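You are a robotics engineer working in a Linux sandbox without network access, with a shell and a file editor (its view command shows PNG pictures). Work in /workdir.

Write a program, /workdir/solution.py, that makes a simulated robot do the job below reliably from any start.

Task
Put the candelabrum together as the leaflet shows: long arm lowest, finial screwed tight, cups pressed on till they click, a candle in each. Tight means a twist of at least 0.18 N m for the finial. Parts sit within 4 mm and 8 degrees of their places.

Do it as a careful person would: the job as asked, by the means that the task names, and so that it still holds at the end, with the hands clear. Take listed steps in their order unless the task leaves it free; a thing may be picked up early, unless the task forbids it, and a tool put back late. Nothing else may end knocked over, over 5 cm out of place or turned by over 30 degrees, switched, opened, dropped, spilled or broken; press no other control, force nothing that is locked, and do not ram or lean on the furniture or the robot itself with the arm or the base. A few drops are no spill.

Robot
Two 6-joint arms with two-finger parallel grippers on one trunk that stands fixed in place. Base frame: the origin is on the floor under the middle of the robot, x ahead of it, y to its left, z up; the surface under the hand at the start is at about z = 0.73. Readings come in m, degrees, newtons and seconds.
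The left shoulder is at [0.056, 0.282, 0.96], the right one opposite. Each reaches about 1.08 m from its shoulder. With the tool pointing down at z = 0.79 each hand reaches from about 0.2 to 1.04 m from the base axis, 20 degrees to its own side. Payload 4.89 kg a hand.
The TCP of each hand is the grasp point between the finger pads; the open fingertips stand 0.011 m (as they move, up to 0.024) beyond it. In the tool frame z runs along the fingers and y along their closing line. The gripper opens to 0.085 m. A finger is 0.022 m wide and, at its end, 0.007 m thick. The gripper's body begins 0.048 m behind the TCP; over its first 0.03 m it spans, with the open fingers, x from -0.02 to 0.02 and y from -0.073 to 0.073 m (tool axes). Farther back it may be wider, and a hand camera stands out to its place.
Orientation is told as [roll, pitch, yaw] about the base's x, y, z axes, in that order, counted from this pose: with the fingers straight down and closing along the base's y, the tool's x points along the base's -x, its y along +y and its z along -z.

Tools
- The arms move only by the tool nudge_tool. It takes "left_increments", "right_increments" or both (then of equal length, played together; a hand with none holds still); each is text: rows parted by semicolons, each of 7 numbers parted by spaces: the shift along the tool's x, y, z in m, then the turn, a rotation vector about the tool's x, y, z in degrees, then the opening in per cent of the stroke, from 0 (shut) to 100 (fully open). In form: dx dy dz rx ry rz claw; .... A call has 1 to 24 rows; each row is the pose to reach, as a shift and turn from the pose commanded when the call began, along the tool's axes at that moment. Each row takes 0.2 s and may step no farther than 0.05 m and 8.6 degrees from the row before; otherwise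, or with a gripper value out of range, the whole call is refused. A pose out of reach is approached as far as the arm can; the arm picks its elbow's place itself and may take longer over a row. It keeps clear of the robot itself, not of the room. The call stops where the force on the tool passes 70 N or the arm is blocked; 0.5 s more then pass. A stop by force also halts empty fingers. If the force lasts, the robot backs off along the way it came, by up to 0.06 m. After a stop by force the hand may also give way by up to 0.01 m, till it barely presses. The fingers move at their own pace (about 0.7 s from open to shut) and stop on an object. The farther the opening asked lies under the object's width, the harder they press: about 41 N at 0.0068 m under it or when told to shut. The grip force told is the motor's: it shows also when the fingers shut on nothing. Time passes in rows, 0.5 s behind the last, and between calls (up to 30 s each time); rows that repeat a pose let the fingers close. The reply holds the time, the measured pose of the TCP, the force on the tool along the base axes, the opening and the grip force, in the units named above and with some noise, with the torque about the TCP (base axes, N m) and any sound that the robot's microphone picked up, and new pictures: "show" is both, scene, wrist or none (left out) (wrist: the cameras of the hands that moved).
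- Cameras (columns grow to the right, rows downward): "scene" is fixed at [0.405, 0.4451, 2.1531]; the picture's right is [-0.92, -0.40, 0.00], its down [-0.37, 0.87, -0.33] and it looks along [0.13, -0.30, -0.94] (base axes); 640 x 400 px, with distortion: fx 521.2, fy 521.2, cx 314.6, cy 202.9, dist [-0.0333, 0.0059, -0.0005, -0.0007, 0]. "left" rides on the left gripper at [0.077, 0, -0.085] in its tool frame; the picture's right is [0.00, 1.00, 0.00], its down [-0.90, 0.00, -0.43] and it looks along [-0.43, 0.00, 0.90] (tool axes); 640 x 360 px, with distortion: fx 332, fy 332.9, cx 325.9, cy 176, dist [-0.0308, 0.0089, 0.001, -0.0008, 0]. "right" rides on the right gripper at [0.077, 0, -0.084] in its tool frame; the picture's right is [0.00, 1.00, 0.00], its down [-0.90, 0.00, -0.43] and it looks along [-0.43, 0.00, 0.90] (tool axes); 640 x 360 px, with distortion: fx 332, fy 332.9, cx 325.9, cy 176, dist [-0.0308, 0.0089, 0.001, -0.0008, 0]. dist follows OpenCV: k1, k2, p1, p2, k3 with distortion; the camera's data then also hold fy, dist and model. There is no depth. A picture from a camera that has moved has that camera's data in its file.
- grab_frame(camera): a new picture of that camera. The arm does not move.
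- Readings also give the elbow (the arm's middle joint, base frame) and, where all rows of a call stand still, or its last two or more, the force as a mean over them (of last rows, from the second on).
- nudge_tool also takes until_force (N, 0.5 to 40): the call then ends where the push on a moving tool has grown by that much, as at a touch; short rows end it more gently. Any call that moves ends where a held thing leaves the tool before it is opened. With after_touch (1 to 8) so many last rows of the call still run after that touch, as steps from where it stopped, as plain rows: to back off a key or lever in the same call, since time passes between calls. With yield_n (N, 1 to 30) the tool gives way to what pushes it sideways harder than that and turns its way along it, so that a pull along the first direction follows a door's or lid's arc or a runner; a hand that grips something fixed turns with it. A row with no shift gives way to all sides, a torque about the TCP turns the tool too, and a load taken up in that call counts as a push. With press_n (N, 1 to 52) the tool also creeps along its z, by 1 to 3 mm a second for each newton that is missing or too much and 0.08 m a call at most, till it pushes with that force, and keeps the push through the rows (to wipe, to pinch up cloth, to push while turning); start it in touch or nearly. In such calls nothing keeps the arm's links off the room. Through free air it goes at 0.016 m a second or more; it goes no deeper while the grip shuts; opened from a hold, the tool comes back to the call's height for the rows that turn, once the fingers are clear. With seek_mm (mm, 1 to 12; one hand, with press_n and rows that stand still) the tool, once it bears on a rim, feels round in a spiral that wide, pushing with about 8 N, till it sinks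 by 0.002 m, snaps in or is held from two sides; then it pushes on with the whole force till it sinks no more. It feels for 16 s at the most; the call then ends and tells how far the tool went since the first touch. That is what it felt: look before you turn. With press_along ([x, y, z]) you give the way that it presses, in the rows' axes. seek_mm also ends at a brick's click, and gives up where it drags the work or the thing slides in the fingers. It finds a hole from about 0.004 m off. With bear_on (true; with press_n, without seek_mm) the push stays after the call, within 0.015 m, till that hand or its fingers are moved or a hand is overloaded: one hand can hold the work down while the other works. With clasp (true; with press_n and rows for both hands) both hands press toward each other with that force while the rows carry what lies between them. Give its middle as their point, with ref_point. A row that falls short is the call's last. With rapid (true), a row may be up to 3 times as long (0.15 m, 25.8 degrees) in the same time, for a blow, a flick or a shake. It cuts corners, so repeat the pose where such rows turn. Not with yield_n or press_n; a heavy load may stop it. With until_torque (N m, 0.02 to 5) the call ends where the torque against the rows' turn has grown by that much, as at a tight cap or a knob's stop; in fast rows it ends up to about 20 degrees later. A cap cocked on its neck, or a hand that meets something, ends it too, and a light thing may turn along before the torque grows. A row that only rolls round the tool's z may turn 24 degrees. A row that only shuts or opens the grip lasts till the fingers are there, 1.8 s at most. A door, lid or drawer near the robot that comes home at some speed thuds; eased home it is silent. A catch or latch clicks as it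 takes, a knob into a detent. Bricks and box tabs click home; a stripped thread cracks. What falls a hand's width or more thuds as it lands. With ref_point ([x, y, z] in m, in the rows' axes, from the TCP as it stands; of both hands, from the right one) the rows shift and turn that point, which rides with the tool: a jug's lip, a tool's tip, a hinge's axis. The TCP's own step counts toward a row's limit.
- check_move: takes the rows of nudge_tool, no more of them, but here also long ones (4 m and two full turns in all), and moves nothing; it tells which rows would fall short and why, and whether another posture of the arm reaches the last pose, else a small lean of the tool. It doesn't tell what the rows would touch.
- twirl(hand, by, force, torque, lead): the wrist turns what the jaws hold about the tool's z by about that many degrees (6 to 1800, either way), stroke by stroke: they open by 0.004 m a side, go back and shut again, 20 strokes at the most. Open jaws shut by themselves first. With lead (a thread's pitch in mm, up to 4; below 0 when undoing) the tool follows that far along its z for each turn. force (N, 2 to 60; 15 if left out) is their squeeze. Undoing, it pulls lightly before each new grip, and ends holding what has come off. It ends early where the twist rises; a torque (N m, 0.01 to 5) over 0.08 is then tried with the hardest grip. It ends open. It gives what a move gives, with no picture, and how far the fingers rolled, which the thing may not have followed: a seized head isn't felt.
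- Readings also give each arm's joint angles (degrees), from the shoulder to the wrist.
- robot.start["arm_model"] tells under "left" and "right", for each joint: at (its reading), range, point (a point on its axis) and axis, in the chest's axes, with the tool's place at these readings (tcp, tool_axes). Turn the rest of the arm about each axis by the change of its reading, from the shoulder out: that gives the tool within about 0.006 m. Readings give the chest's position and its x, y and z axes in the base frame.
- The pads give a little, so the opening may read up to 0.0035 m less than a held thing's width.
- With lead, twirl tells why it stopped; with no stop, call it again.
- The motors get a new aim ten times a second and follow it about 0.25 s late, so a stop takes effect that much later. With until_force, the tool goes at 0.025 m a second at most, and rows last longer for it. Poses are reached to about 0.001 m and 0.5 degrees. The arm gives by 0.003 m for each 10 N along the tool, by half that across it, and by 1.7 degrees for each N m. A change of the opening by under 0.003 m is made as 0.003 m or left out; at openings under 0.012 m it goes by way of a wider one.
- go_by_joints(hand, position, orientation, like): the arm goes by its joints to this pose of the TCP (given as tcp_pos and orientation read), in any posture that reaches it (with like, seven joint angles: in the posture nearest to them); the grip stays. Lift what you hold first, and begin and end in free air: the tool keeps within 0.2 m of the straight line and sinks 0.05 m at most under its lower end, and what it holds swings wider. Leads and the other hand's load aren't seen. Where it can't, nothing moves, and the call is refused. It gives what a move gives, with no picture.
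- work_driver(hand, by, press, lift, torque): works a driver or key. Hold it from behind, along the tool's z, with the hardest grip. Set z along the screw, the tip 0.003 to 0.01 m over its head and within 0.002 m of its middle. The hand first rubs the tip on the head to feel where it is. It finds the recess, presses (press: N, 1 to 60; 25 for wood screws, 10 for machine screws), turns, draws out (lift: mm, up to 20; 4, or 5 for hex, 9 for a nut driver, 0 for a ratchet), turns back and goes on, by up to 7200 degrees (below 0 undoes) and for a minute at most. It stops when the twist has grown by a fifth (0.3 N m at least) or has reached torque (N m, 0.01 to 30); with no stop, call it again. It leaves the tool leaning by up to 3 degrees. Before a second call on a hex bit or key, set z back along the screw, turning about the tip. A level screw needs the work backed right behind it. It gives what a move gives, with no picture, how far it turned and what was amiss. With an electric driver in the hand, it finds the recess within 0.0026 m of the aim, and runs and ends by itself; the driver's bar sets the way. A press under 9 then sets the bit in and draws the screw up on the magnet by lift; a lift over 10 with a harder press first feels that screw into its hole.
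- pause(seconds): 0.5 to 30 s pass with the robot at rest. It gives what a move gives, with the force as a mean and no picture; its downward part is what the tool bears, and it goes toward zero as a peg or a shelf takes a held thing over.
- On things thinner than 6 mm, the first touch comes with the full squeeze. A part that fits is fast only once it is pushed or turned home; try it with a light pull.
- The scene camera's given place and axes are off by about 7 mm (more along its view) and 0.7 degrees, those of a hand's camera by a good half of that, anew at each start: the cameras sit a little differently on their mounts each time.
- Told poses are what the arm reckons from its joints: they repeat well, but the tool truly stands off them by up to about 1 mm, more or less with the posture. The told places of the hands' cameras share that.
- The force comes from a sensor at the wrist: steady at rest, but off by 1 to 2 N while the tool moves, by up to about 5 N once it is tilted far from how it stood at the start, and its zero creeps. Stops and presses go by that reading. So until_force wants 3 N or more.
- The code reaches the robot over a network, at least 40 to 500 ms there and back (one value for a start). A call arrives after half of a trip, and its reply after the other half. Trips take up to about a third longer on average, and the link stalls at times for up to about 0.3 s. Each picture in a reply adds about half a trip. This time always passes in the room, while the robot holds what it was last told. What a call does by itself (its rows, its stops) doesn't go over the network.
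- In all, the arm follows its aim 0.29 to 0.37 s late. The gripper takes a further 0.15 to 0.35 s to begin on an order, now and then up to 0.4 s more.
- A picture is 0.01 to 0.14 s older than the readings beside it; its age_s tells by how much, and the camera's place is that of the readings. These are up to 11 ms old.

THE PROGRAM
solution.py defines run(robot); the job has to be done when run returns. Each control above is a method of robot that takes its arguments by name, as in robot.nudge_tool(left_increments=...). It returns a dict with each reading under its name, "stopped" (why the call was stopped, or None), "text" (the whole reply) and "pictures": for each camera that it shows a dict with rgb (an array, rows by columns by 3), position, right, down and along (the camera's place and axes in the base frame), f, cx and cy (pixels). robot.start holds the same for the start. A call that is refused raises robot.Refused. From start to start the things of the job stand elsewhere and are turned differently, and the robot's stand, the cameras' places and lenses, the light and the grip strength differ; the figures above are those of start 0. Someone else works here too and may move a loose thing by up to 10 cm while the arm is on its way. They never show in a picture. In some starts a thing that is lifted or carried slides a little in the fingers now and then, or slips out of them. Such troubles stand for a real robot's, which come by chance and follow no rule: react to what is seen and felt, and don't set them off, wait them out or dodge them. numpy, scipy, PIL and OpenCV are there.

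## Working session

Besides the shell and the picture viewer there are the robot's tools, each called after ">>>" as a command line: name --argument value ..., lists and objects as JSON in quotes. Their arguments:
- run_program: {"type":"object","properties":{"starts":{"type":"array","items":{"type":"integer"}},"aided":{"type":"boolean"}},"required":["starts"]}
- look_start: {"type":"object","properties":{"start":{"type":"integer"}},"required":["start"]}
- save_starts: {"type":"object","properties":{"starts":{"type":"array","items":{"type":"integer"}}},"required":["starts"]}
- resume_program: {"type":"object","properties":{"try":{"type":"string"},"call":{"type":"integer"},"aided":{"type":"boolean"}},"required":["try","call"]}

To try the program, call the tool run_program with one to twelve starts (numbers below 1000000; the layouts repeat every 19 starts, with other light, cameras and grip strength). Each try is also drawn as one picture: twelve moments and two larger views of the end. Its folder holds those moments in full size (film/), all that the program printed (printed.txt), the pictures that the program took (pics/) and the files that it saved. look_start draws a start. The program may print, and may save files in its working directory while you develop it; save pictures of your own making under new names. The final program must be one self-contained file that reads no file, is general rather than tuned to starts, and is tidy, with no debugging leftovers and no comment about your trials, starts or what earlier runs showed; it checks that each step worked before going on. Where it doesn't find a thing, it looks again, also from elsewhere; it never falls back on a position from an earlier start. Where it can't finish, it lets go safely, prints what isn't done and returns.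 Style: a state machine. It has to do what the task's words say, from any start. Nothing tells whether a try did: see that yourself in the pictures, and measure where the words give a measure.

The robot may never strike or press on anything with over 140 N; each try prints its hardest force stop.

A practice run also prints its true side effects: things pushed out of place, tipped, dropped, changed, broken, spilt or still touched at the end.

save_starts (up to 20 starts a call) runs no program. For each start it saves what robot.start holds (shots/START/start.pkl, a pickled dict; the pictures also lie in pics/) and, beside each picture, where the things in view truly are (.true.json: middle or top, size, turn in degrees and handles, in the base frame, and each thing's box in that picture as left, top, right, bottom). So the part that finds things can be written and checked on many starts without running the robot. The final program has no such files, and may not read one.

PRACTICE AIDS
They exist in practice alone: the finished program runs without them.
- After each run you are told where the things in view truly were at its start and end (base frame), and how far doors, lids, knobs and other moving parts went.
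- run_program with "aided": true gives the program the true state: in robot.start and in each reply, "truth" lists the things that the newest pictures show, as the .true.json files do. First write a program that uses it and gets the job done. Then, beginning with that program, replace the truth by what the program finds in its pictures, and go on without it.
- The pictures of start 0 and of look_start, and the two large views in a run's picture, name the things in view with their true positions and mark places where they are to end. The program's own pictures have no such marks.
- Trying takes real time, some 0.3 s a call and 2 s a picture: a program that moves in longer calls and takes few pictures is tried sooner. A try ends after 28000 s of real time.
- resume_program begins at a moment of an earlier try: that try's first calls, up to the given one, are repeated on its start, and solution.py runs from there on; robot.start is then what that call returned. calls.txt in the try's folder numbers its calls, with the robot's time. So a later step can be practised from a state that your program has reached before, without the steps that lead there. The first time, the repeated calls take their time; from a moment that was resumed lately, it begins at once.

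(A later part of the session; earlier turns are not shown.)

```bash
cd /workdir && cat dev/p5_hand.py dev/dbg.py
```

```text
# ---------------------------------------------------------------- the hands

class Trouble(Exception):
    """A step did not go as expected."""


def clicks_in(reply):
    return sum(line.count("snap") + line.count("click") for line in reply["text"].splitlines() if "heard" in line)


class Link:
    """The robot's controls, with the newest readings kept."""

    def __init__(self, robot):
        self.robot = robot
        self.readings = dict(robot.start)

    def call(self, control, **arguments):
        try:
            reply = getattr(self.robot, control)(**arguments)
        except self.robot.Refused as refusal:
            raise Trouble(f"{control} was refused: {refusal}") from None
        self.readings.update(reply)
        return reply


class Hand:
    """One arm. Its aim is the commanded pose; its load is the part in its fingers, placed in the tool's frame."""

    WRIST_BEHIND, WRIST_LINK, WRIST_ASIDE, LONGEST_STRETCH = 0.242, 0.1, 0.134, 0.808

    def __init__(self, link, side):
        self.link, self.side = link, side
        self.sign = 1 if side == "left" else -1
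        self.base = np.array([0.06, 0.42 * self.sign, 0]) + link.readings["chest position"]
        self.home = Pose(tool_axes(0), [0.42, 0.55 * self.sign, 1.08])
        self.camera = Camera()
        self.aim = self.pose
        self.opening = FULL_OPENING
        self.load, self.marks = None, []

    def reading(self, name):
        return self.link.readings[f"{self.side}_{name}"]

    @property
    def pose(self):
        R = Rotation.from_euler("xyz", self.reading("orientation"), degrees=True).as_matrix()
        return Pose(R @ POINTING_DOWN, self.reading("tcp_pos"))

    @property
    def width(self):
        return float(np.clip(self.reading("grip_width"), 0, FULL_OPENING))

    @property
    def carried(self):
        """The load, placed in the room."""
        return Thing(self.load.kind, self.pose @ self.load.pose)

    def grips(self, kind):
        return abs(self.width - kind.width) < 2.5 * MM and self.reading("grip_force") > 5

    def bearing(self, point):
        """The heading of the arm's plane when the wrist is over this point."""
        out = flat(point - self.base)
        return heading(out) + self.sign * math.degrees(math.asin(self.WRIST_ASIDE / max(norm(out), 0.14)))

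    def joints(self, pose):
        """Where the two joints between forearm and hand lie at this pose, the forearm's first."""
        wrist = pose.p - self.WRIST_BEHIND * pose.z
        normal = toward(self.bearing(wrist) + 90)
        joint = wrist - self.WRIST_LINK * unit(cross(pose.z, normal))
        return np.array([joint + self.sign * self.WRIST_ASIDE * normal, joint])

    def posture(self, pose):
        """How far the arm is stretched and how far the last joint is rolled at this pose."""
        forearm, joint = self.joints(pose)
        return norm(forearm - self.base), angle_between(pose.x, joint - pose.p + self.WRIST_BEHIND * pose.z)

    def reaches(self, pose):
        stretch, roll = self.posture(pose)
        return 0.2 < stretch < self.LONGEST_STRETCH and roll < 165

    def strain(self, pose):
        """How awkward a pose is for the arm."""
        if not self.reaches(pose):
            return math.inf
        stretch, roll = self.posture(pose)
        return (roll / 100) ** 2 + stretch + (max(stretch - 0.77, 0) / 0.03) ** 2

    def line(self, start, goal, pace):
        """Poses from start to goal in steps no longer than pace, turning the way that the wrist can."""
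        ends = []
        for pose in (start, goal):
            tilt, bearing = shortest_turn(-EZ, pose.z), self.bearing(pose.p - self.WRIST_BEHIND * pose.z)
            yaw = bearing + wrap(heading(-tilt.T @ pose.x) - bearing)
            ends.append(np.r_[pose.p, Rotation.from_matrix(tilt).as_rotvec(), yaw])
        way = ends[1] - ends[0]
        n = max(1, math.ceil(max(norm(way[:3]) / pace, (math.degrees(norm(way[3:6])) + abs(way[6])) / 7.5)))
        steps = [ends[0] + way * (k + 1) / n for k in range(n)]
        return [Pose(cv2.Rodrigues(s[3:6])[0] @ tool_axes(s[6]), s[:3]) for s in steps]

    def play(self, poses, **options):
        steps = [self.aim.step_to(pose) for pose in poses]
        claw = 100 * self.opening / FULL_OPENING
        rows = ";".join(" ".join(f"{v:.5f}" for v in (*s[:3], *np.degrees(s[3:]), claw)) for s in steps)
        reply = self.link.call("nudge_tool", **{self.side + "_increments": rows}, show="none", **options)
        self.aim = self.pose if reply["stopped"] else poses[-1]
        if self.load and not self.grips(self.load.kind):
            raise Trouble(f"the {self.load.kind.name} slipped out of the {self.side} hand")
        return reply

    def go(self, goal, pace, **options):
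        """Moves straight to the goal. Returns why it stopped on the way, or None."""
        poses = self.line(self.aim, goal, pace)
        for first in range(0, len(poses), 24):
            stopped = self.play(poses[first:first + 24], **options)["stopped"]
            if stopped:
                return stopped
        return None

    def move(self, goal, pace=0.035, **options):
        """Moves straight to a goal that nothing should keep it from."""
        stopped = self.go(goal, pace, **options)
        if stopped or norm(self.pose.p - goal.p) > 0.012:
            self.aim = self.pose
            raise Trouble(f"the {self.side} hand did not arrive: {stopped or 'it fell short'}")

    def settle(self, goal):
        """Moves to the goal and takes out what the arm stands off it."""
        self.move(goal, 0.015)
        for _ in range(2):
            self.rest()
            error = self.aim.step_to(self.pose)
            if norm(error[:3]) < 0.5 * MM and norm(error[3:]) < math.radians(0.5):
                break
            self.aim = self.aim.stepped(0.7 * error)
            self.move(goal)

    def open_to(self, opening):
        self.opening = min(opening, FULL_OPENING)
        self.play([self.aim])

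    def rest(self, seconds=0.6):
        """Waits till the arm is still and returns the force on the tool."""
        return np.array(self.link.call("pause", seconds=seconds)[self.side + "_mean force"])

    def withdraw(self):
        """Takes any push off the fingers, opens them and raises the hand."""
        self.go(self.pose, 0.01)
        self.open_to(self.width + 0.012)
        rises = [pose for pose in self.line(self.aim, self.aim.raised(0.07), 0.01) if self.reaches(pose)]
        if rises:
            self.go(rises[-1], 0.01)

    def feel_in(self):
        """Lets the load feel its way over a rim into its seat."""
        self.play([self.aim] * 3, press_n=8, seek_mm=3, press_along=[float(v) for v in -self.aim.R[2]])
        self.aim = self.pose

    def tighten(self, enough):
        """Turns the part between the fingers on till it stands up to enough twist. The fingers end open.

        Returns the twist that it has borne in two steps at least."""
        opening, start = self.opening, self.aim
        self.rest()
        free, twists = self.reading("wrist_torque")[2], [0.0, 0.0]
        self.open_to(0)
        while len(twists) < 26 and twists[-2] < enough:
            self.play([self.aim.stepped([0, 0, 0, 0, 0, math.radians(1.5)])])
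            bisect.insort(twists, self.reading("wrist_torque")[2] - free)
        self.open_to(opening)
        self.move(start)
        return twists[-2]

    def resists_pull(self, unloaded):
        """Whether the part between the fingers stays where it is under a light pull."""
        start = self.pose
        while self.rest()[2] - unloaded[2] > -2.5 and self.aim.p[2] < start.p[2] + 6 * MM:
            self.play([self.aim.raised(0.7 * MM)])
        resists = self.pose.p[2] < start.p[2] + 2 * MM
        self.go(start, 0.002)
        return resists

    def look(self, around=()):
        """A picture from where the hand is. A part in the fingers is measured in it."""
        self.rest()
        picture = self.link.call("grab_frame", camera=self.side)["pictures"][self.side]
        view = View(picture, self.camera, self.pose, self.width)
        if self.load:
            view.least_drop = 0.3
            self.measure_load(view, around)
            view.least_drop = 0.0
            view.mask_load(self.carried)
        return view

    def take(self, thing):
        """Notes a part as held: the pads bring it to their middle and square to themselves."""
        pose = self.pose.inverse() @ thing.pose
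        contact = pose([0, 0, thing.kind.holds[0, 0]])
        if thing.kind.round:
            squared = shortest_turn(pose.z, pose.z * [1, 0, 1])
        else:
            squared = shortest_turn(pose.y, pose.y * [0, 1, 0])
        self.load = Thing(thing.kind, pose.turned(squared, contact).shifted(-EY * contact[1]))
        self.marks = []

    def unchanged(self, view):
        """The share of the held part's edges that lie in this picture where they lay when it was last measured."""
        same = total = 0.0
        for contour in self.marks:
            (before, trust), (now, trust_now) = contour.measure(2), contour.measure(2, view)
            weight = (trust > 0.2) * contour.normals[:, 1] ** 2
            same += weight @ ((trust_now > 0) & (np.abs(now - before) < 0.8))
            total += weight.sum()
        return same / max(total, 1)

    def measure_load(self, view, around):
        """Fits the held part to a picture, unless it shows that the part has not slid or swung between the pads."""
        def trial(pose, give, spans):
            thing = Thing(self.load.kind, view.tool @ pose)
            fit([thing], [view], give, spans, around, view.tool.R)
            return Thing(thing.kind, view.tool.inverse() @ thing.pose, agreement([thing], [view], around))

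        def merit(thing):
            step = self.load.pose.step_to(thing.pose)
            return thing.score - 6 * norm(thing.middle - self.load.middle) - 0.2 * norm(step[3:])

        if self.unchanged(view) > 0.5:
            return
        pads = EZ * (fingertip(self.width) - 8 * MM)
        trials = [trial(self.load.pose, (0.6, 0.3, 0.6, 0.4, 0.6, 0.4), (2, 1, 0.7))]
        trials += [trial(self.load.pose.turned(turn(EY, swing), pads).shifted([x * MM, 0, z * MM]),
                         (3, 0.4, 3, 0.5, 5, 0.5), (4, 2.5, 1.5, 1, 0.7))
                   for x, z, swing in itertools.product((-6, 0, 6), (0, 8), (-14, 0, 14))]
        self.load = max(trials, key=merit)
        self.marks = contours([self.carried], [view], around)


# ======== development hooks (not part of the final program)
import pickle, time, traceback
np.set_printoptions(precision=4, suppress=True, linewidth=200)
DBG = dict(views=[], truth=[], job=None, n=0, state='', t0=time.time(), calls=0)
LOG = open('log.txt', 'w')
def log(*a): print(*a, file=LOG); LOG.flush()
def mmv(v): return '[' + ' '.join('%.1f' % (x * 1000) for x in v) + ']'
def desc(t): return '%s yaw %.0f lean %.0f' % (mmv(t.p), wrap(heading(t.y) - 90), math.degrees(math.asin(t.x[2])))
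NAMES = {'candelabrum foot': 'foot', 'candle cup': 'cup', 'dinner candle': 'candle'}
def vs(t):
    c = [u for u in DBG['truth'] if NAMES.get(u['name'], u['name']) == t.kind.name]
    if not c: return ''
    u = min(c, key=lambda u: norm(t.middle - u['centre']))
    return 'err %s tilt %.0f/%d' % (mmv(t.middle - u['centre']), t.tilt, u['tilt']) + (' yaw %.1f' % wrap(heading(t.pose.x) - u['yaw'], 90) if t.kind.flanges or t.kind is FOOT else '')
def hook(cls, name):
    def deco(f):
        old = getattr(cls, name); setattr(cls, name, lambda self, *a, **k: f(old, self, *a, **k))
    return deco
@hook(Link, 'call')
def _(old, self, control, **k):
    r = old(self, control, **k); DBG['calls'] += 1
    if control == 'grab_frame': DBG['pic'] = r['pictures'][k['camera']]; DBG['truth'] = r.get('truth') or []
    else:
        extra = [l[:150] for l in r['text'].split('\n') if l and not l.startswith(('left', 'right', 'chest', 'clock')) and 'changed by as much' not in l]
        if extra: log('   >> #%d' % DBG['calls'], control, extra)
    return r
@hook(Hand, 'look')
def _(old, self, *a):
    before = self.load
    v = old(self, *a); J = DBG['job']; v.n = len(DBG['views'])
    pk = lambda t: (t.kind.name, t.pose.R, t.pose.p)
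    pic = dict(DBG['pic']); pic['rgb'] = cv2.imencode('.png', np.asarray(pic['rgb']))[1]
    rec = dict(n=v.n, state=DBG['state'], call=DBG['calls'], side=self.side, pic=pic, tool=(v.tool.R, v.tool.p), width=v.opening, mount=(self.camera.mount.R, self.camera.mount.p), truth=DBG['truth'],
               parts=[pk(t) for t in J.work.parts], loose=[pk(t) for t in J.room.loose], load=self.load and pk(self.carried), before=before and pk(before), table=J.room.table)
    DBG['views'].append(0)
    with open('views%d.pkl' % (v.n // 80), 'ab') as f: pickle.dump(rec, f)
    if self.load:
        s = before.pose.step_to(self.load.pose)
        log('   v%d load same %.2f score %.2f moved %s %.1f deg' % (v.n, DBG['same'], self.load.score, mmv(self.load.middle - before.middle), math.degrees(norm(s[3:]))), vs(self.carried))
    return v
@hook(Hand, 'go')
def _(old, self, goal, pace, **k):
    r = old(self, goal, pace, **k)
    if k.get('until_force', 99) < 10 and (r or self.load): log('   touch' if r else '   NO touch', 'above goal %.1f' % ((self.pose.p[2] - goal.p[2]) * 1000), 'lat', mmv((self.pose.p - goal.p)[:2]), self.reading('force'))
    return r
@hook(Hand, 'unchanged')
def _(old, self, v):
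    DBG['same'] = old(self, v); return DBG['same']
@hook(Hand, 'tighten')
def _(old, self, n):
    c = DBG['calls']; r = old(self, n); log('   twist held %.2f' % r, DBG['calls'] - c, 'calls'); return r
@hook(Candelabrum, 'follow')
def _(old, self, views, *a):
    p = self.foot.part.pose; r = old(self, views, *a)
    log('   v%d follow %.2f moved %s' % (views[-1].n, r, mmv(self.foot.part.pose.p - p.p)), vs(self.foot.part), *[vs(a.part)[-9:] for a in self.arms if a.part]); return r
@hook(Candelabrum, 'shows')
def _(old, self, seat, views):
    r = old(self, seat, views); log('   shows', seat.kind.name, 'on' if seat.part else 'EMPTY', '%.2f' % r, vs(seat.part) if seat.part and len(views) == 1 else ''); return r
@hook(Room, 'ground')
def _(old, self, thing, views):
    a = vs(thing); old(self, thing, views); log('   v%d seen' % views[-1].n, thing.kind.name, '%.2f' % thing.score, mmv(thing.middle), 'tilt %.0f' % thing.tilt, a, '->', vs(thing))
for _s in State:
    def _f(old, self, _s=_s):
        DBG['job'] = self; DBG['state'] = _s.name
        if _s not in (State.CHOOSE, State.GRASP): log('%s #%d t=%.0f cpu=%.0f' % (_s.name, DBG['calls'], self.link.readings['clock'], time.process_time()))
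        try: r = old(self)
        except Trouble as e: log('!! TROUBLE #%d v%d' % (DBG['calls'], len(DBG['views'])), _s.name, e); raise
        except Exception: log(traceback.format_exc()); raise
        if _s is State.SURVEY: log('   found', [(t.kind.name, round(float(t.score), 2), round(t.tilt)) for t in self.room.loose], 'table %.4f' % self.room.table, mmv(self.work.foot.part.pose.p))
        if _s is State.CHOOSE and r is State.APPROACH:
            t = self.transfer; log('PLAN', t.thing.kind.name, 'tilt %.0f' % t.thing.tilt, t.hand.side, 'cost %.1f' % t.cost, desc(t.pick), '->', 'seat ' + mmv(t.goal.pose.p) if isinstance(t.goal, Seat) else (mmv(t.goal.point), t.goal.heading))
        return r
    hook(Job, _s.name.lower())(_f)
@hook(Hand, 'play')
def _(old, self, poses, **k):
    try: return old(self, poses, **k)
    finally:
        if DBG['state'] == 'PRESS' and len(poses) == 3: log('     press', self.side, 'z %.1f aim %.1f' % (self.pose.p[2] * 1000, self.aim.p[2] * 1000), self.reading('mean force'))
```

```bash
cd /workdir && cat dev/p6_plan.py
```

```text
# ---------------------------------------------------------------- the room and the plans

HOVER, SLACK, RELEASE_SLACK = 0.07, 0.016, 0.012
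LEANS = (0, 12, -12, 24, -24, 36, -36)
LOWEST_LEAN, HIGHEST_LEAN = -38, 58

Choice = collections.namedtuple("Choice", "cost tool")
Spot = collections.namedtuple("Spot", "point heading")
Transfer = collections.namedtuple("Transfer", "cost hand thing pick opening goal")
cost_of = operator.attrgetter("cost")


class Seat:
    """The place of a part on another one. Entry is how far over this place the part meets its guide."""

    def __init__(self, kind, carrier=None, offset=(0, 0, 0), entry=0, yaw=0):
        self.kind, self.carrier, self.entry = kind, carrier, entry * MM
        self.offset = Pose(turn(EZ, yaw), offset)
        self.part = None
        self.fast = kind not in (FINIAL, CUP)

    @property
    def pose(self):
        return self.carrier.part.pose @ self.offset

    @property
    def play(self):
        """How far over its place the part rests till it is screwed or pressed home."""
        return {FINIAL: 7.4 * MM, CUP: 1.4 * MM}.get(self.kind, 0)

    def bears(self, other):
        return other is self or (other.carrier is not None and self.bears(other.carrier))


class Candelabrum:
    """The foot and the seats on it, in stages as the leaflet orders them."""

    def __init__(self):
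        self.foot = Seat(FOOT)
        self.arms = [Seat(LONG_ARM, self.foot, EZ * 70 * MM, 40), Seat(SHORT_ARM, self.foot, EZ * 84 * MM, 26, 90)]
        self.finial = Seat(FINIAL, self.foot, EZ * 98 * MM, 12)
        pegs = [(arm, flange) for arm in self.arms for flange in arm.kind.flanges]
        pans = [Seat(PAN, arm, flange, 12) for arm, flange in pegs]
        self.cups = [Seat(CUP, arm, flange + EZ * 2.1 * MM, 10) for arm, flange in pegs]
        candles = [Seat(CANDLE, cup, EZ * 16 * MM, 20) for cup in self.cups]
        self.stages = [self.arms[:1], self.arms[1:], [self.finial], pans, self.cups, candles]
        self.seats = [seat for stage in self.stages for seat in stage]

    @property
    def parts(self):
        return [seat.part for seat in (self.foot, *self.seats) if seat.part]

    def parts_on(self, base):
        return [seat.part for seat in self.seats if seat.part and base.bears(seat)]

    def others(self, parts):
        return [part for part in self.parts if part not in parts]

    def mount(self, seat):
        seat.part = Thing(seat.kind, seat.pose.raised(0 if seat.fast else seat.play))

    def unmount(self, base):
        for seat in self.seats:
            if base.bears(seat):
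                seat.part, seat.fast = None, seat.kind not in (FINIAL, CUP)

    def displace(self, move):
        for part in self.parts:
            part.pose = move @ part.pose

    def follow(self, views, table, focus=None):
        """Fits what is built so far to the views, most closely round the focus. Returns how well it agrees."""
        self.displace(Pose(p=EZ * (table - self.foot.part.pose.p[2])))
        fit(self.parts, views, (5, 5, 0.5, 0, 0, 2 if self.arms[0].part else 0), (7, 4, 2.5, 1.5))
        for arm in self.arms:
            group = self.parts_on(arm)
            if group:
                fit(group, views, (0, 0, 0, 0, 0, 2), (4, 2, 1), self.others(group))
        fit(self.parts, views, (1, 1, 0.5, 0, 0, 0), (1.5, 1, 0.7), focus=focus)
        return agreement(self.parts, views)

    def shows(self, seat, views):
        """How well the views show a part on this seat, in its place and upright."""
        expected = seat.part.pose if seat.part else seat.pose.raised(seat.play)
        thing, around = Thing(seat.kind, expected), self.others([seat.part])
        best = clearest(views, thing, 4)
        fit([thing], best, (1, 1, 1, 2, 2, 2), (2.5, 1.5, 1), around)
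        in_place = norm(thing.pose.p - expected.p) < 3 * MM and thing.tilt < 7
        return agreement([thing], best, around) if in_place else 0.0


class Room:
    """What is known of the table and of all that stands on it."""

    CENTRE, HALF_SIZE = (0.7, 0.0), (0.45, 0.8)

    def __init__(self):
        self.table = 0.73
        self.candelabrum = Candelabrum()
        self.loose, self.props = [], []
        self.leaflet = self.clutter = np.zeros((0, 3))
        self.low = np.subtract(self.CENTRE, self.HALF_SIZE)
        self.maps = {name: np.zeros((2, 2), np.float32) for name in ("boards", "to edge", "bare", "covered")}

    def chart(self, top):
        """Maps the boards, and how far each place lies from the table's edge and from anything but bare table."""
        def patches(mask, grain, least, fill=cv2.convexHull):
            mask = cv2.morphologyEx(mask.astype(np.uint8), cv2.MORPH_OPEN, np.ones((grain, grain), np.uint8))
            outlines = cv2.findContours(mask, cv2.RETR_EXTERNAL, cv2.CHAIN_APPROX_SIMPLE)[0]
            filled = np.zeros_like(mask)
            for outline in outlines:
                if cv2.contourArea(outline) * top.CELL ** 2 > least:
                    cv2.fillConvexPoly(filled, fill(outline), 1)
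            return filled

        def rectangle(outline):
            return np.round(cv2.boxPoints(cv2.minAreaRect(outline))).astype(np.int32)

        def depth(mask):
            return cv2.distanceTransform(mask.astype(np.uint8), cv2.DIST_L2, 5) * top.CELL

        layer = round(self.table / top.LAYER)
        bare, felt = top.slice("table", layer) > 0.6, top.slice("felt", layer + 2) > 0.5
        boards = cv2.dilate(patches(felt, 3, 0.01, rectangle), np.ones((5, 5), np.uint8))
        self.maps = {"boards": boards.astype(np.float32), "to edge": depth(patches(bare | (boards > 0), 9, 0.2)),
                     "bare": depth(bare), "covered": depth(~bare & (boards == 0))}

    def note_clutter(self):
        """Takes what covers the table and is no part of the job as a low obstacle."""
        grid = lattice(np.arange(0.3, 1.0, 0.01), np.arange(-0.75, 0.75, 0.01), [self.table + 0.05])
        self.clutter = np.zeros((0, 3))
        unknown = cKDTree(self.obstacles()[:, :2]).query(grid[:, :2])[0] > 0.05
        covered = grid[unknown & (self.read("covered", grid) > 0.012) & (self.read("to edge", grid) > 0.05)]
        if len(covered):
            self.clutter = grid[cKDTree(covered).query(grid)[0] < 0.045]

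    def read(self, name, points):
        return sample(self.maps[name], (np.atleast_2d(points)[:, :2] - self.low) / TopView.CELL)

    def floor(self, points):
        return self.table + BOARD_HEIGHT * self.read("boards", points)

    def on_table(self, point):
        return self.read("to edge", point)[0] > 6 * MM

    def ground(self, thing, views):
        """Sets a round part that stands on the table or a board exactly upright on it."""
        levels = [self.table, self.table + BOARD_HEIGHT] + [self.table + 0.018] * (thing.kind is PAN)
        levels = levels[:1] if self.floor(thing.middle)[0] < self.table + BOARD_HEIGHT / 2 else levels[1:]
        level = min(levels, key=lambda level: abs(thing.pose.p[2] - level))
        if thing.kind.round and thing.tilt < 7 and abs(thing.pose.p[2] - level) < (4 + 3 * (thing.kind is CANDLE)) * MM:
            thing.pose = Pose(p=flat(thing.middle) + EZ * level)
            fit([thing], views, (2, 2, 0, 0, 0, 0), (2, 1, 0.7), [t for t in self.loose if t is not thing])

    def obstacles(self, without=None):
        things = (*self.candelabrum.parts, *self.loose, *self.props)
        return np.vstack([self.leaflet, self.clutter, *(thing.cloud for thing in things if thing is not without)])

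    def spots(self, thing):
        """Roomy places on the bare table to set a part down, nearest first."""
        grid = lattice(np.arange(0.44, 0.86, 0.02), np.arange(-0.66, 0.67, 0.02), [self.table])
        room = np.minimum(self.read("bare", grid), self.read("to edge", grid) - 0.04)
        room = np.minimum(room, cKDTree(self.obstacles(thing)[:, :2]).query(grid[:, :2])[0] - 0.01)
        room -= thing.kind.radius if not thing.kind.round else 0.02
        cost = np.linalg.norm(flat(thing.middle) - grid * [1, 1, 0], axis=1) - 6 * np.minimum(room, 0.06)
        chosen = []
        for k in np.argsort(cost):
            if room[k] > 0.02 and all(norm(grid[k] - other) > 0.07 for other in chosen):
                chosen.append(grid[k])
        return chosen


class Planner:
    """Chooses grips, places and routes that the arms reach and that keep clear of the room."""

    JOINT_RADIUS = 0.075

    def __init__(self, room, hands, without=None):
        self.room, self.hands = room, hands
        self.points = room.obstacles(without)

    def avoid(self, tool):
        """Takes the other hand, at this pose, as one more obstacle."""
        self.points = np.vstack([self.points, tool(gripper_shape(round(FULL_OPENING / MM)).hull)])

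    def headroom(self, hand, tool, opening, load=None):
        """How far the hand and its load stay over the table and the boards, with more to spare farther back."""
        hull = gripper_shape(round(opening / MM)).hull
        points = [tool(hull) + np.outer(0.05 * np.minimum(hull[:, 2], 0), EZ),
                  hand.joints(tool) - self.JOINT_RADIUS * EZ]
        points = np.vstack(points + ([tool(load.cloud)] if load else []))
        return float((points[:, 2] - self.room.floor(points)).min())

    def gap(self, hand, tool, opening, load=None):
        """How far the hand and its load stay from the things, up to 25 mm."""
        gripper, local = gripper_shape(round(opening / MM)), tool.inverse()(self.points)
        near = ((local > gripper.low - 0.025) & (local < gripper.high + 0.025)).all(1)
        gap = gripper.distance(local[near]).min(initial=0.025)
        gap = min(gap, cdist(hand.joints(tool), self.points).min(initial=1) - self.JOINT_RADIUS)
        if load:
            near = cdist([load.middle], local)[0] < load.kind.radius + 0.025
            gap = load.kind.distance(load.pose.inverse()(local[near])).min(initial=gap)
        return float(gap)

    def crowding(self, hand, tool, opening, width, margin=1.3 * MM):
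        """How tight it is for the fingers to come straight down to this pose and shut."""
        if min(self.headroom(hand, tool, opening), self.headroom(hand, tool, width)) < margin:
            return math.inf
        cost = 0.0
        for share in (0, 0.35, 0.7, 1):
            gap = self.gap(hand, tool.raised(share * HOVER), opening)
            if gap < margin:
                return math.inf
            cost += max(14 * MM - gap, 0) / (3 * MM)
        return cost

    def best(self, hand, tools, opening, width, limit=math.inf):
        """The least awkward and least crowded of these poses, if any costs less than the limit."""
        best = Choice(limit, None)
        strains = [Choice(hand.strain(tool.raised(HOVER)), tool) for tool in tools]
        for strain, tool in sorted(strains, key=cost_of):
            if strain < best.cost and hand.reaches(tool):
                best = min(best, Choice(strain + self.crowding(hand, tool, opening, width), tool), key=cost_of)
        return best if best.tool else None

    @staticmethod
    def ways_to_hold(thing, leans):
        """Choices of groups of tool poses, cheapest first. Those of a group hold the part alike."""
        kind, pose = thing.kind, thing.pose
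        if not kind.round:
            down, closings = -pose.z, [[pose.y, -pose.y]]
        elif abs(thing.tilt - 90) > 65:
            down = -pose.z * np.sign(pose.z[2])
            closings = [[unit(cross(down, toward(angle))) for angle in range(0, 360, 15)]]
        else:
            down, closings = -EZ, [[unit(cross(EZ, pose.z)) * side] for side in (-1, 1)]
        ways = []
        for lean, group in itertools.product(leans, closings):
            axes = [np.column_stack([cross(y, down), y, down]) @ turn(EY, lean) for y in group]
            for rank, (height, depth) in enumerate(kind.holds):
                tools = [Pose(R, pose([0, 0, height]) + R[:, 2] * (depth - fingertip(kind.width))) for R in axes]
                ways.append(Choice(abs(lean) / 10 + 1.5 * rank, tools))
        return sorted(ways, key=cost_of)

    def grip(self, hand, thing, leans=LEANS):
        """The best tool pose to take hold of a part, whatever is to follow; or None."""
        best, width = Choice(math.inf, None), thing.kind.width
        for cost, tools in self.ways_to_hold(thing, leans):
            choice = self.best(hand, tools, width + SLACK, width, best.cost - cost) if cost < best.cost else None
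            best = Choice(cost + choice.cost, choice.tool) if choice else best
        return best if best.tool else None

    def place(self, hand, load, goal, limit=math.inf):
        """The best tool pose that has a held part on a seat or a spot."""
        kind, cost = load.kind, 0.0
        if isinstance(goal, Seat):
            tools = [goal.pose.raised(goal.play) @ Pose(turn(EZ, spin)) @ load.pose.inverse()
                     for spin in range(0, 360, 15 if kind.round else 180)]
        else:
            ideal = math.degrees(math.atan2(load.pose.z[0], -load.pose.z[2]))
            if goal.heading is None:
                yaws, spare = range(0, 360, 15), kind.rights
            else:
                yaws, spare = [goal.heading + 180 * (ideal > 0)], 25
                ideal -= math.copysign(90, ideal)
            lean = min(max(ideal, LOWEST_LEAN), HIGHEST_LEAN)
            if abs(lean - ideal) > spare:
                return None
            cost = abs(lean) / 10 + abs(lean - ideal) / 2
            resting = Thing(kind, Pose(tool_axes(0, lean)) @ load.pose)
            tool = Pose(tool_axes(0, lean), -flat(resting.middle) - EZ * resting.bottom)
            tools = [Pose(turn(EZ, yaw), goal.point) @ tool for yaw in yaws]
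        choice = self.best(hand, tools, kind.width + RELEASE_SLACK, kind.width, limit - cost)
        return choice and Choice(choice.cost + cost, choice.tool)

    def transfer(self, thing, goal):
        """The best way to take a part straight to a seat or a spot; or None."""
        best, width = Transfer(math.inf, *[None] * 5), thing.kind.width
        leans = LEANS if thing.upright else (*LEANS, 48, HIGHEST_LEAN)
        for (cost, tools), hand in itertools.product(self.ways_to_hold(thing, leans), self.hands):
            if cost >= best.cost:
                break
            if not any(hand.reaches(tool.raised(HOVER)) for tool in tools):
                continue
            place = self.place(hand, Thing(thing.kind, tools[0].inverse() @ thing.pose), goal, best.cost - cost)
            for slack, extra in ((SLACK, 0), (SLACK / 2, 2)) if place else ():
                so_far = cost + place.cost + extra
                pick = self.best(hand, tools, width + slack, width, best.cost - so_far)
                if pick:
                    best = Transfer(so_far + pick.cost, hand, thing, pick.tool, width + slack, goal)
        return best if best.hand else None

    def staging(self, thing, seat):
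        """A transfer that brings a part nearer to its seat: it is stood up, put within reach or laid ready."""
        kind, options, further = thing.kind, [], []
        for point in self.room.spots(thing):
            onward = seat and self.transfer(Thing(kind, Pose(p=point)), seat)
            further.append((onward.cost if onward else 12, point))
            stand = (onward or not thing.upright) and self.transfer(thing, Spot(point, None))
            if stand:
                options.append(stand._replace(cost=stand.cost + further[-1][0]))
            if len(options) > 3:
                break
        if not thing.upright and kind.round and min(map(cost_of, options), default=math.inf) > 18:
            for cost, point in further:
                lays = self.layings(thing, point)
                options += [lay._replace(cost=lay.cost + cost + 4) for lay in lays]
                if lays and sum(option.goal.heading is not None for option in options) > 2:
                    break
        return min(options, key=cost_of, default=None)

    def layings(self, thing, point):
        """The best transfer, if any, that lays a part at a point so that it can be stood up there."""
        ready = []
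        for angle in range(0, 360, 30):
            lying = Thing(thing.kind, Pose(turn(EZ, angle) @ turn(EY, 90)))
            lying.pose = lying.pose.shifted(point - flat(lying.middle) - EZ * lying.bottom)
            stand = self.transfer(lying, Spot(point, None))
            if stand:
                ready.append((stand.cost, angle))
        for cost, angle in sorted(ready):
            lay = self.transfer(thing, Spot(point, angle))
            if lay:
                return [lay._replace(cost=lay.cost + cost)]
        return []

    def route(self, hand, goal):
        """Waypoints that take a hand to the goal, as low as is safe and clear of everything; or None."""
        start, held = hand.aim, (hand.width, hand.load)
        least_gap = min(0.02, *(self.gap(hand, pose, *held) for pose in (start, goal))) - 3 * MM
        least_headroom = min(0.02, *(self.headroom(hand, pose, *held) for pose in (start, goal))) - 3 * MM

        def over(pose, height):
            pose = pose.raised(height - pose.p[2])
            for _ in range(15):
                pose = pose if hand.reaches(pose) else pose.shifted(0.01 * unit(flat(hand.base - pose.p)))
            return pose

        def nearer(pose, by):
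            return pose.shifted(-EX * np.clip(pose.p[0] - 0.42, 0, by))

        def clear(waypoints):
            poses = (pose for a, b in zip([start, *waypoints], waypoints) for pose in hand.line(a, b, 0.02))
            return all((hand.reaches(pose) or norm(pose.p - start.p) < 0.03)
                       and self.headroom(hand, pose, *held) > least_headroom
                       and self.gap(hand, pose, *held) > least_gap for pose in poses)

        if norm(flat(goal.p - start.p)) < 0.07 and norm(start.step_to(goal)[3:]) < 0.6 and clear([goal]):
            return [goal]
        height = max(pose.p[2] + max(0.12 - self.headroom(hand, pose, *held), 0) for pose in (start, goal))
        for rise, pull in sorted(itertools.product(np.arange(0, 0.25, 0.04), (0, 0.08, 0.16, 0.3)), key=sum):
            first, last = over(start, height + rise), over(goal, height + rise)
            waypoints = [first, nearer(first, pull), nearer(last, pull), last, goal]
            if clear(waypoints):
                return waypoints
        return None
```

```bash
cd /workdir && cat dev/p7_job.py
```

```text
# ---------------------------------------------------------------- the job

class State(enum.Enum):
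    SURVEY = "look over the whole table"
    CHOOSE = "decide on the next step"
    APPROACH = "hover over a part and measure it"
    GRASP = "take it and lift it"
    CARRY = "bring it over its goal"
    INSERT = "lower it onto its seat"
    SET_DOWN = "lower it onto the table"
    SCREW = "screw the finial tight"
    PRESS = "press cups home"
    INSPECT = "look the finished work over"
    RECOVER = "free the hands after a trouble"
    FINISH = "clear the hands and report"


class Job:
    """The state machine. Each state is a method that returns the next state or raises Trouble."""

    MOST_TROUBLES, MOST_REPEATS, MOST_TRANSFERS = 25, 3, 90
    THREAD_PITCH, TWIST_ASKED, TWIST_NEEDED, HARDEST_PRESS = 1.25, 0.29, 0.22, 50

    # Views round the foot: the tool's yaw, its lean toward the robot, where the foot is in the picture, how far off.
    ORBIT = ((0, 0, 0, -0.15, 0.21), (0, 0, 0.5, -0.15, 0.25), (0, 0, -0.5, -0.15, 0.25), (0, 25, 0, 0, 0.26),
             (-80, 0, 0.35, -0.1, 0.23), (-80, 20, -0.35, -0.1, 0.24), (-150, 0, 0, -0.1, 0.22),
             (80, 0, -0.35, -0.1, 0.23), (80, 20, 0.35, -0.1, 0.24), (150, 0, 0, -0.1, 0.22))
    ROUND_TRIP = ((0, 15, 0, -0.05, 0.34), (-70, 10, 0, 0, 0.33), (70, 10, 0, 0, 0.33))

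    def __init__(self, robot):
        self.link = Link(robot)
        self.hands = [Hand(self.link, side) for side in ("left", "right")]
        self.room = Room()
        self.work = self.room.candelabrum
        self.transfer = None
        self.surveys = self.transfers = 0
        self.troubles = []
        self.up_to_date = False

    def run(self):
        state = State.SURVEY
        while state is not State.FINISH:
            try:
                state = getattr(self, state.name.lower())()
            except Exception as trouble:
                print(f"Trouble in the step '{state.value}': {trouble}.")
                self.troubles.append((state, str(trouble), len(self.work.parts)))
                hopeless = (len(self.troubles) > self.MOST_TROUBLES
                            or self.troubles.count(self.troubles[-1]) > self.MOST_REPEATS)
                state = State.FINISH if hopeless else State.RECOVER
        self.finish()

    # ---- moving and looking

    def planner(self, without=None):
        return Planner(self.room, self.hands, without)

    def travel(self, hand, goal, planner=None):
        """Takes a hand to a pose by a clear route. Returns False, unmoved, where there is none."""
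        route = hand.reaches(goal) and (planner or self.planner()).route(hand, goal)
        for pose in route or ():
            if norm(hand.aim.step_to(pose)) > 1e-4:
                hand.move(pose)
        return bool(route)

    def bring(self, hand, goal, planner=None):
        if not self.travel(hand, goal, planner):
            raise Trouble(f"there is no clear way for the {hand.side} hand")

    def make_way_for(self, hand):
        for other in self.hands:
            if other is not hand and norm(other.aim.p - other.home.p) > 0.02:
                self.bring(other, other.home)

    def views_from(self, hand, poses):
        self.make_way_for(hand)
        hand.open_to(FULL_OPENING)
        return [hand.look() for pose in poses if self.travel(hand, pose)]

    def overview(self, hand):
        """Pictures of this hand's half of the table; from other places in each survey."""
        dx, dy, yaw = ((0, 0, 0), (-0.04, 0.06, -25), (0.02, -0.08, 20))[self.surveys % 3]
        return self.views_from(hand, [Pose(tool_axes(hand.sign * yaw), [x + dx, hand.sign * (y + dy), 1.04])
                                      for row, y in enumerate((0.5, 0.28, 0.06))
                                      for x in (0.44, 0.61, 0.78)[::(-1) ** row]])

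    def views_round(self, hand, centre, stations):
        bearing, poses = hand.bearing(centre), []
        for yaw, lean, u, v, distance in stations:
            R = turn(toward(bearing - 90), lean) @ tool_axes(bearing + yaw)
            camera = Pose(R) @ CAMERA_IN_TOOL
            poses.append(Pose(R, centre - distance * unit(camera.R @ [u, v, 1]) - camera.p))
        return self.views_from(hand, [pose for pose in poses if pose.p[2] > self.room.table + 0.155])

    def find_foot(self, views):
        matches = TopView(views, Room.CENTRE, Room.HALF_SIZE).matches(FOOT, 0, 360, self.room.table)
        for foot in matches[:4]:
            fit([foot], clearest(views, foot, 5), (10, 10, 0, 0, 0, 0), (14, 8, 4, 2))
            foot.score += agreement([foot], clearest(views, foot, 5))
        if not matches:
            raise Trouble("the foot is not in sight")
        return max(matches[:4], key=lambda foot: foot.score)

    def measure_bare_foot(self, guess):
        """Looks at the foot from all sides. This also tells how each camera sits on its mount."""
        self.work.foot.part = guess
        places, headings = [], []
        for hand in self.hands:
            views = self.views_round(hand, guess.pose([0, 0, 0.05]), self.ORBIT)
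            if len(views) < 4:
                raise Trouble("the foot cannot be seen from enough sides")
            foot = Thing(FOOT, guess.pose)
            fit([foot], views, (15, 15, 5, 0, 0, 0), (20, 14, 10, 7, 5, 3, 2), camera=hand.camera)
            hand.camera.calibrated = True
            for view in views:
                view.mask_fingers()
            foot.pose = Pose(turn(EZ, shank_heading(foot, views)), foot.pose.p)
            fit([foot], views, (2, 2, 2, 0, 0, 0), (1.5, 1, 1, 0.7), camera=hand.camera)
            if min(agreement([foot], [view]) for view in views) < 0.35:
                raise Trouble("the pictures of the foot do not agree")
            places.append(foot.pose.p)
            headings.append(heading(foot.pose.x))
        if norm(places[0] - places[1]) > 5 * MM:
            raise Trouble("the foot has moved")
        yaw = 90 + wrap(headings[0] + wrap(headings[1] - headings[0], 90) / 2 - 90, 90)
        self.work.foot.part = Thing(FOOT, Pose(turn(EZ, yaw), np.mean(places, axis=0)))
        self.room.table = self.work.foot.part.pose.p[2]

    def find_work(self, guess, views):
        """Finds where the candelabrum, as far as it is built, now stands and how it is turned."""
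        work, views = self.work, clearest(views, guess, 6)
        before = work.foot.part.pose
        moves = [Pose(turn(EZ, yaw) @ before.R, guess.pose.p) @ before.inverse() for yaw in range(-88, 90, 4)]
        scores = [agreement([Thing(part.kind, move @ part.pose) for part in work.parts[1:3]], views[:3])
                  for move in moves]
        work.displace(moves[int(np.argmax(scores))])
        if work.follow(views, self.room.table) < SEEN:
            raise Trouble("the candelabrum is not as it was built")

    def review_seats(self):
        """Looks the candelabrum over and notes which seats hold their parts. Returns whether all was as thought."""
        centre = self.work.foot.part.pose([0, 0, 0.13])
        views = [view for hand in self.hands for view in self.views_round(hand, centre, self.ROUND_TRIP)]
        if not views or self.work.follow(views, self.room.table) < SEEN:
            raise Trouble("the candelabrum is not where it stood")
        as_thought = True
        for seat in self.work.seats:
            if seat.carrier.part:
                score = self.work.shows(seat, views)
                if seat.part and score < 0.3:
                    print(f"A {seat.kind.name} is not on its seat.")
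                    self.work.unmount(seat)
                    as_thought = False
                elif not seat.part and score > 0.55:
                    self.work.mount(seat)
                    as_thought = False
        return as_thought

    def follow_work(self, views, focus):
        if self.work.follow(views, self.room.table, focus) < 0.35:
            raise Trouble("the candelabrum is not where it stood")

    # ---- states

    def survey(self):
        room = self.room
        views = [view for hand in self.hands[::-1] for view in self.overview(hand)]
        self.surveys += 1
        guess = self.find_foot(views)
        if self.work.arms[0].part:
            self.find_work(guess, views)
            self.review_seats()
        else:
            self.measure_bare_foot(guess)
        for view in views:
            view.mask_fingers()
        top = TopView(views, Room.CENTRE, Room.HALF_SIZE)
        room.chart(top)
        leaflet = leaflet_points(views, room.table)
        room.leaflet = room.leaflet if leaflet is None else leaflet
        room.loose = detect(top, room.table, room.on_table, self.work.parts)
        room.props = room.props or [Thing(PROPS[thing.kind], thing.pose) for thing in room.loose
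                                    if thing.kind in PROPS and thing.upright]
        room.note_clutter()
        self.up_to_date = True
        return State.CHOOSE

    def choose(self):
        if not self.up_to_date:
            return State.SURVEY
        for stage in self.work.stages:
            empty = [seat for seat in stage if not seat.part]
            if empty:
                self.transfer = self.plan_for(max(empty, key=lambda seat: seat.pose.p[0]))
                self.transfers += 1
                return State.APPROACH if self.transfers <= self.MOST_TRANSFERS else State.FINISH
            if not all(seat.fast for seat in stage):
                return State.SCREW if stage[0].kind is FINIAL else State.PRESS
        return State.INSPECT

    def plan_for(self, seat):
        """The next transfer toward filling a seat. A part that hems in the wanted one is moved first."""
        def access(thing):
            planner = self.planner(thing)
            return min(map(cost_of, filter(None, (planner.grip(hand, thing) for hand in self.hands))), default=99)

        things = [thing for thing in self.room.loose if thing.kind is seat.kind]
        if not things:
            raise Trouble(f"no {seat.kind.name} is in sight")
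        direct = [self.planner(thing).transfer(thing, seat) for thing in things if thing.upright]
        if any(direct):
            return min(filter(None, direct), key=cost_of)
        for cost, thing in sorted(((access(thing), thing) for thing in things), key=operator.itemgetter(0)):
            in_the_way = [other for other in self.room.loose if not other.upright and other is not thing
                          and norm(other.middle - thing.middle) < 0.08 and cost > 6 and access(other) < cost]
            for mover in (*in_the_way, thing):
                transfer = self.planner(mover).staging(mover, seat if mover is thing else None)
                if transfer:
                    return transfer
        raise Trouble(f"no {seat.kind.name} can be got at")

    def approach(self):
        room, (_, hand, thing, pick, opening, _) = self.room, self.transfer
        self.make_way_for(hand)
        hover, before = pick.raised(HOVER), thing.pose
        if hand.opening != opening:
            hand.open_to(opening)
        asides = [hover.shifted(side * 0.05 * hover.y + rise * EZ) for rise in (0.045, 0) for side in (1, -1)]
        planner = self.planner()
        asides = [pose for pose in asides if hand.reaches(pose) and planner.gap(hand, pose, opening) > 0.02]
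        views = [hand.look() for pose in asides[:1] if self.travel(hand, pose)]
        self.bring(hand, hover)
        views.append(hand.look())
        centre = thing.middle
        room.loose.remove(thing)
        known = [*self.work.parts, *room.loose]
        found = detect(TopView(views, centre, (0.1 + thing.kind.radius,) * 2), room.table,
                       lambda point: norm(flat(point - centre)) < 0.04, known, [thing])
        found = [other for other in found if agreement([other], views[-1:], known) > 0.4]
        if not found:
            raise Trouble(f"the {thing.kind.name} is not where it was")
        seen = min(found, key=lambda other: norm(other.middle - centre))
        room.loose.append(seen)
        room.ground(seen, views)
        if seen.kind.round:
            seen.pose = Pose(shortest_turn(before.z, seen.pose.z) @ before.R, seen.pose.p)
        pick = seen.pose @ before.inverse() @ pick
        step = hover.step_to(pick.raised(HOVER))
        if (seen.kind is not thing.kind or norm(step[:3]) > 0.012 or norm(step[3:]) > 0.15
                or self.planner(seen).crowding(hand, pick, opening, seen.kind.width, 0.2 * MM) == math.inf):
            return State.CHOOSE
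        self.transfer = self.transfer._replace(thing=seen, pick=pick)
        return State.GRASP

    def close_on(self, hand, tool, kind):
        """Lowers the open fingers round a part and shuts them."""
        hand.settle(tool.raised(HOVER - 0.01))
        if hand.go(tool, 0.005, until_force=6):
            if hand.pose.p[2] > tool.p[2] + 3 * MM:
                raise Trouble(f"the fingers met something on their way down to the {kind.name}")
            tool = hand.pose.raised(MM)
        hand.settle(tool)
        hand.open_to(kind.squeeze)
        if not hand.grips(kind):
            raise Trouble(f"the fingers shut to {hand.width / MM:.0f} mm, which is not the {kind.name}'s width")

    def let_go(self, hand, slack=RELEASE_SLACK):
        hand.load = None
        hand.go(hand.pose, 0.01)
        hand.open_to(hand.width + slack)
        hand.move(hand.aim.raised(HOVER), 0.012)

    def grasp(self):
        _, hand, thing, pick, _, _ = self.transfer
        self.close_on(hand, pick, thing.kind)
        self.room.loose.remove(thing)
        hand.take(thing)
        hand.look()
        hand.move(pick.raised(0.025), 0.005, until_force=20)
        hand.move(pick.raised(HOVER), 0.02)
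        return State.CARRY

    def carry(self):
        hand, goal = self.transfer.hand, self.transfer.goal
        hand.look()
        place = self.planner().place(hand, hand.load, goal)
        if not place:
            raise Trouble(f"the {hand.load.kind.name} cannot be put there as it now lies in the fingers")
        self.bring(hand, place.tool.raised(HOVER))
        return State.INSERT if isinstance(goal, Seat) else State.SET_DOWN

    def insert(self):
        hand, seat = self.transfer.hand, self.transfer.goal
        depth = seat.entry - seat.play

        def aligned(views, twist=0):
            self.follow_work(views, seat.pose([0, 0, seat.entry]))
            goal = seat.pose.raised(seat.play)
            spin = heading(goal.R.T @ hand.aim.R @ hand.load.pose.x)
            spin = spin if seat.kind.round else 180 * round(spin / 180) + twist
            return goal @ Pose(turn(EZ, spin)) @ hand.load.pose.inverse()

        def height():
            return hand.carried.pose.p[2] - seat.pose.p[2] - seat.play

        for twist in (0, 4, -4):
            views = [hand.look(self.work.parts)]
            tool = aligned(views, twist)
            if norm(hand.aim.step_to(tool)[3:]) > 0.2:
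                return State.CARRY
            hand.settle(tool.raised(depth + 0.012))
            views.append(hand.look(self.work.parts))
            tool = aligned(views, twist)
            hand.settle(tool.raised(depth + 0.005))
            hand.go(tool.raised(-0.005), 0.002, until_force=4)
            allowed = min(0.42 * depth, 0.005)
            if height() > allowed:
                hand.go(tool.raised(-0.005), 0.002, until_force=9)
            if height() > allowed:
                hand.feel_in()
            if abs(height()) < allowed:
                self.work.mount(seat)
                self.let_go(hand)
                views = [hand.look()]
                self.follow_work(views, seat.pose.p)
                if self.work.shows(seat, views) < 0.3:
                    raise Trouble(f"the {seat.kind.name} does not show on its seat")
                return State.CHOOSE
            hand.move(hand.aim.raised(depth + 0.01), 0.005)
            hand.move(tool.raised(HOVER))
        raise Trouble(f"the {seat.kind.name} does not go onto its seat")

    def set_down(self):
        hand, spot = self.transfer.hand, self.transfer.goal
        view = hand.look()
        probes = view.project(spot.point + lattice(*[np.linspace(-0.03, 0.03, 9)] * 2, [0]))
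        if (sample(view.maps["table"], probes)[view.shows(probes)] < 0.3).sum() > 10:
            raise Trouble("the place to set the part down is not free")
        place = self.planner().place(hand, hand.load, spot)
        if not place or norm(hand.aim.step_to(place.tool)[3:]) > 0.3:
            return State.CARRY
        hand.settle(place.tool.raised(0.015))
        hand.go(place.tool.raised(-0.008), 0.002, until_force=4)
        thing = hand.carried
        if thing.bottom > self.room.table + 0.007:
            hand.move(place.tool.raised(HOVER), 0.01)
            raise Trouble(f"the {thing.kind.name} met something above the table")
        if spot.heading is None:
            thing.pose = Pose(turn(EZ, heading(thing.pose.x)), flat(thing.pose.p) + EZ * self.room.table)
        self.room.loose.append(thing)
        self.let_go(hand)
        return State.CHOOSE

    def take_hold(self, hand, seat, tool, planner):
        """Grips a part that sits on its seat. Returns the tool's pose there and the force on it before the grip."""
        grip, opening = seat.part.pose.inverse() @ tool, seat.kind.width + SLACK
        hand.open_to(opening)
        self.bring(hand, tool.raised(HOVER), planner)
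        views = [hand.look()]
        self.follow_work(views, seat.pose.p)
        if self.work.shows(seat, views) < 0.3:
            raise Trouble(f"the {seat.kind.name} does not show on its seat")
        unloaded = hand.rest()
        self.close_on(hand, seat.part.pose @ grip, seat.kind)
        return seat.part.pose @ grip, unloaded

    def best_grip(self, seat, hands, planner, leans=LEANS):
        grips = [(planner.grip(hand, seat.part, leans), hand) for hand in hands]
        if not any(grip for grip, _ in grips):
            raise Trouble(f"the {seat.kind.name} is out of reach on its seat")
        grip, hand = min(((grip, hand) for grip, hand in grips if grip), key=lambda pair: pair[0].cost)
        return hand, grip.tool

    def screw(self):
        seat = self.work.finial
        hand, tool = self.best_grip(seat, self.hands, self.planner(seat.part), leans=(0,))
        self.make_way_for(hand)
        tool, _ = self.take_hold(hand, seat, tool, self.planner())
        for _ in range(7):
            reply = self.link.call("twirl", hand=hand.side, by=720, lead=self.THREAD_PITCH, torque=self.TWIST_ASKED / 2)
            hand.aim, hand.opening = hand.pose, hand.width
            sunk = min(reply["fingers rolled"] / 360 * self.THREAD_PITCH * MM, seat.part.pose.p[2] - seat.pose.p[2])
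            seat.part.pose, tool = seat.part.pose.raised(-sunk), tool.raised(-sunk)
            hand.settle(tool)
            if reply["stopped"] and hand.tighten(self.TWIST_ASKED) > self.TWIST_NEEDED:
                break
        else:
            raise Trouble("the finial does not come tight")
        self.let_go(hand)
        seat.part.pose = seat.pose
        views = [hand.look()]
        self.follow_work(views, seat.pose.p)
        if self.work.shows(seat, views) < 0.3:
            raise Trouble("the finial is stuck above its seat")
        seat.fast = True
        return State.CHOOSE

    def press(self):
        """The cups of the long arm lie outside the foot, so they are pressed together lest it tip."""
        seat = next(seat for seat in self.work.cups if not seat.fast)
        if seat.carrier.kind is LONG_ARM:
            seats = sorted(self.work.cups[:2], key=lambda seat: -seat.pose.p[1])
            candidates = [[hand] for hand in self.hands]
        else:
            seats, candidates = [seat], [self.hands]
        held = []
        for seat, hands in zip(seats, candidates):
            planners = self.planner(seat.part), self.planner()
            for planner, (other, *_) in itertools.product(planners, held):
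                planner.avoid(other.pose)
            hand, tool = self.best_grip(seat, hands, planners[0])
            if not held:
                self.make_way_for(hand)
            held.append((hand, seat, *self.take_hold(hand, seat, tool, planners[1])))
        clicks, pushing = sum(seat.fast for seat in seats), held
        while pushing and clicks < len(seats):
            for hand, *_ in pushing:
                clicks += clicks_in(hand.play([hand.aim.raised(-1.5 * MM)] * 3))
            pushing = [(hand, seat, tool, unloaded) for hand, seat, tool, unloaded in pushing
                       if hand.reading("mean force")[2] - unloaded[2] < self.HARDEST_PRESS
                       and hand.pose.p[2] > tool.p[2] - 6 * MM and hand.aim.p[2] > tool.p[2] - 0.04]
        for share in (0.35, 0.5, 1):
            for hand, *_ in held:
                hand.play([hand.aim.raised(share * (hand.pose.p[2] - hand.aim.p[2]))])
        for hand, seat, _, unloaded in held:
            seat.fast = clicks >= len(seats) or hand.resists_pull(unloaded)
            if seat.fast:
                seat.part.pose = seat.pose
        for hand, *_ in held:
            self.let_go(hand)
        if not all(seat.fast for seat in seats):
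            raise Trouble("a cup did not click home")
        for hand, *_ in held[1:]:
            planner = self.planner()
            planner.avoid(held[0][0].pose)
            self.bring(hand, hand.home, planner)
        return State.CHOOSE

    def inspect(self):
        if self.review_seats():
            return State.FINISH
        raise Trouble("the candelabrum is not complete")

    def recover(self):
        self.up_to_date = False
        for hand in self.hands:
            hand.aim = hand.aim if norm(hand.aim.p - hand.pose.p) < 0.05 else hand.pose
            if hand.load and not hand.grips(hand.load.kind):
                hand.load = None
            if not hand.load and hand.aim.p[2] < 1.03:
                hand.withdraw()
        for hand in self.hands:
            if hand.load:
                spots = [Spot(point, angle) for angle in (None, *range(0, 360, 90))
                         for point in np.roll(self.room.spots(hand.carried)[:8], -len(self.troubles), axis=0)]
                planner = self.planner()
                spot = next((spot for spot in spots if planner.place(hand, hand.load, spot)), None)
                if not spot:
                    raise Trouble(f"there is no place to put the {hand.load.kind.name} down")
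                self.transfer = Transfer(0, hand, None, None, None, spot)
                return State.CARRY
        return State.SURVEY

    def finish(self):
        for hand in self.hands:
            try:
                if hand.load:
                    hand.go(hand.aim.raised(self.room.table - hand.carried.bottom), 0.004, until_force=4)
                    hand.load = None
                if hand.aim.p[2] < 1.03:
                    hand.withdraw()
                self.bring(hand, hand.home)
            except Trouble as trouble:
                print(f"The {hand.side} hand stays where it is: {trouble}.")
        undone = collections.Counter(f"{seat.kind.name} {'not made fast' if seat.part else 'not put on'}"
                                     for seat in self.work.seats if not (seat.part and seat.fast))
        if undone:
            print("Not done: " + "; ".join(f"{count} x {what}" for what, count in undone.items()) + ".")
        else:
            print("The candelabrum is together.")


def run(robot):
    Job(robot).run()
```

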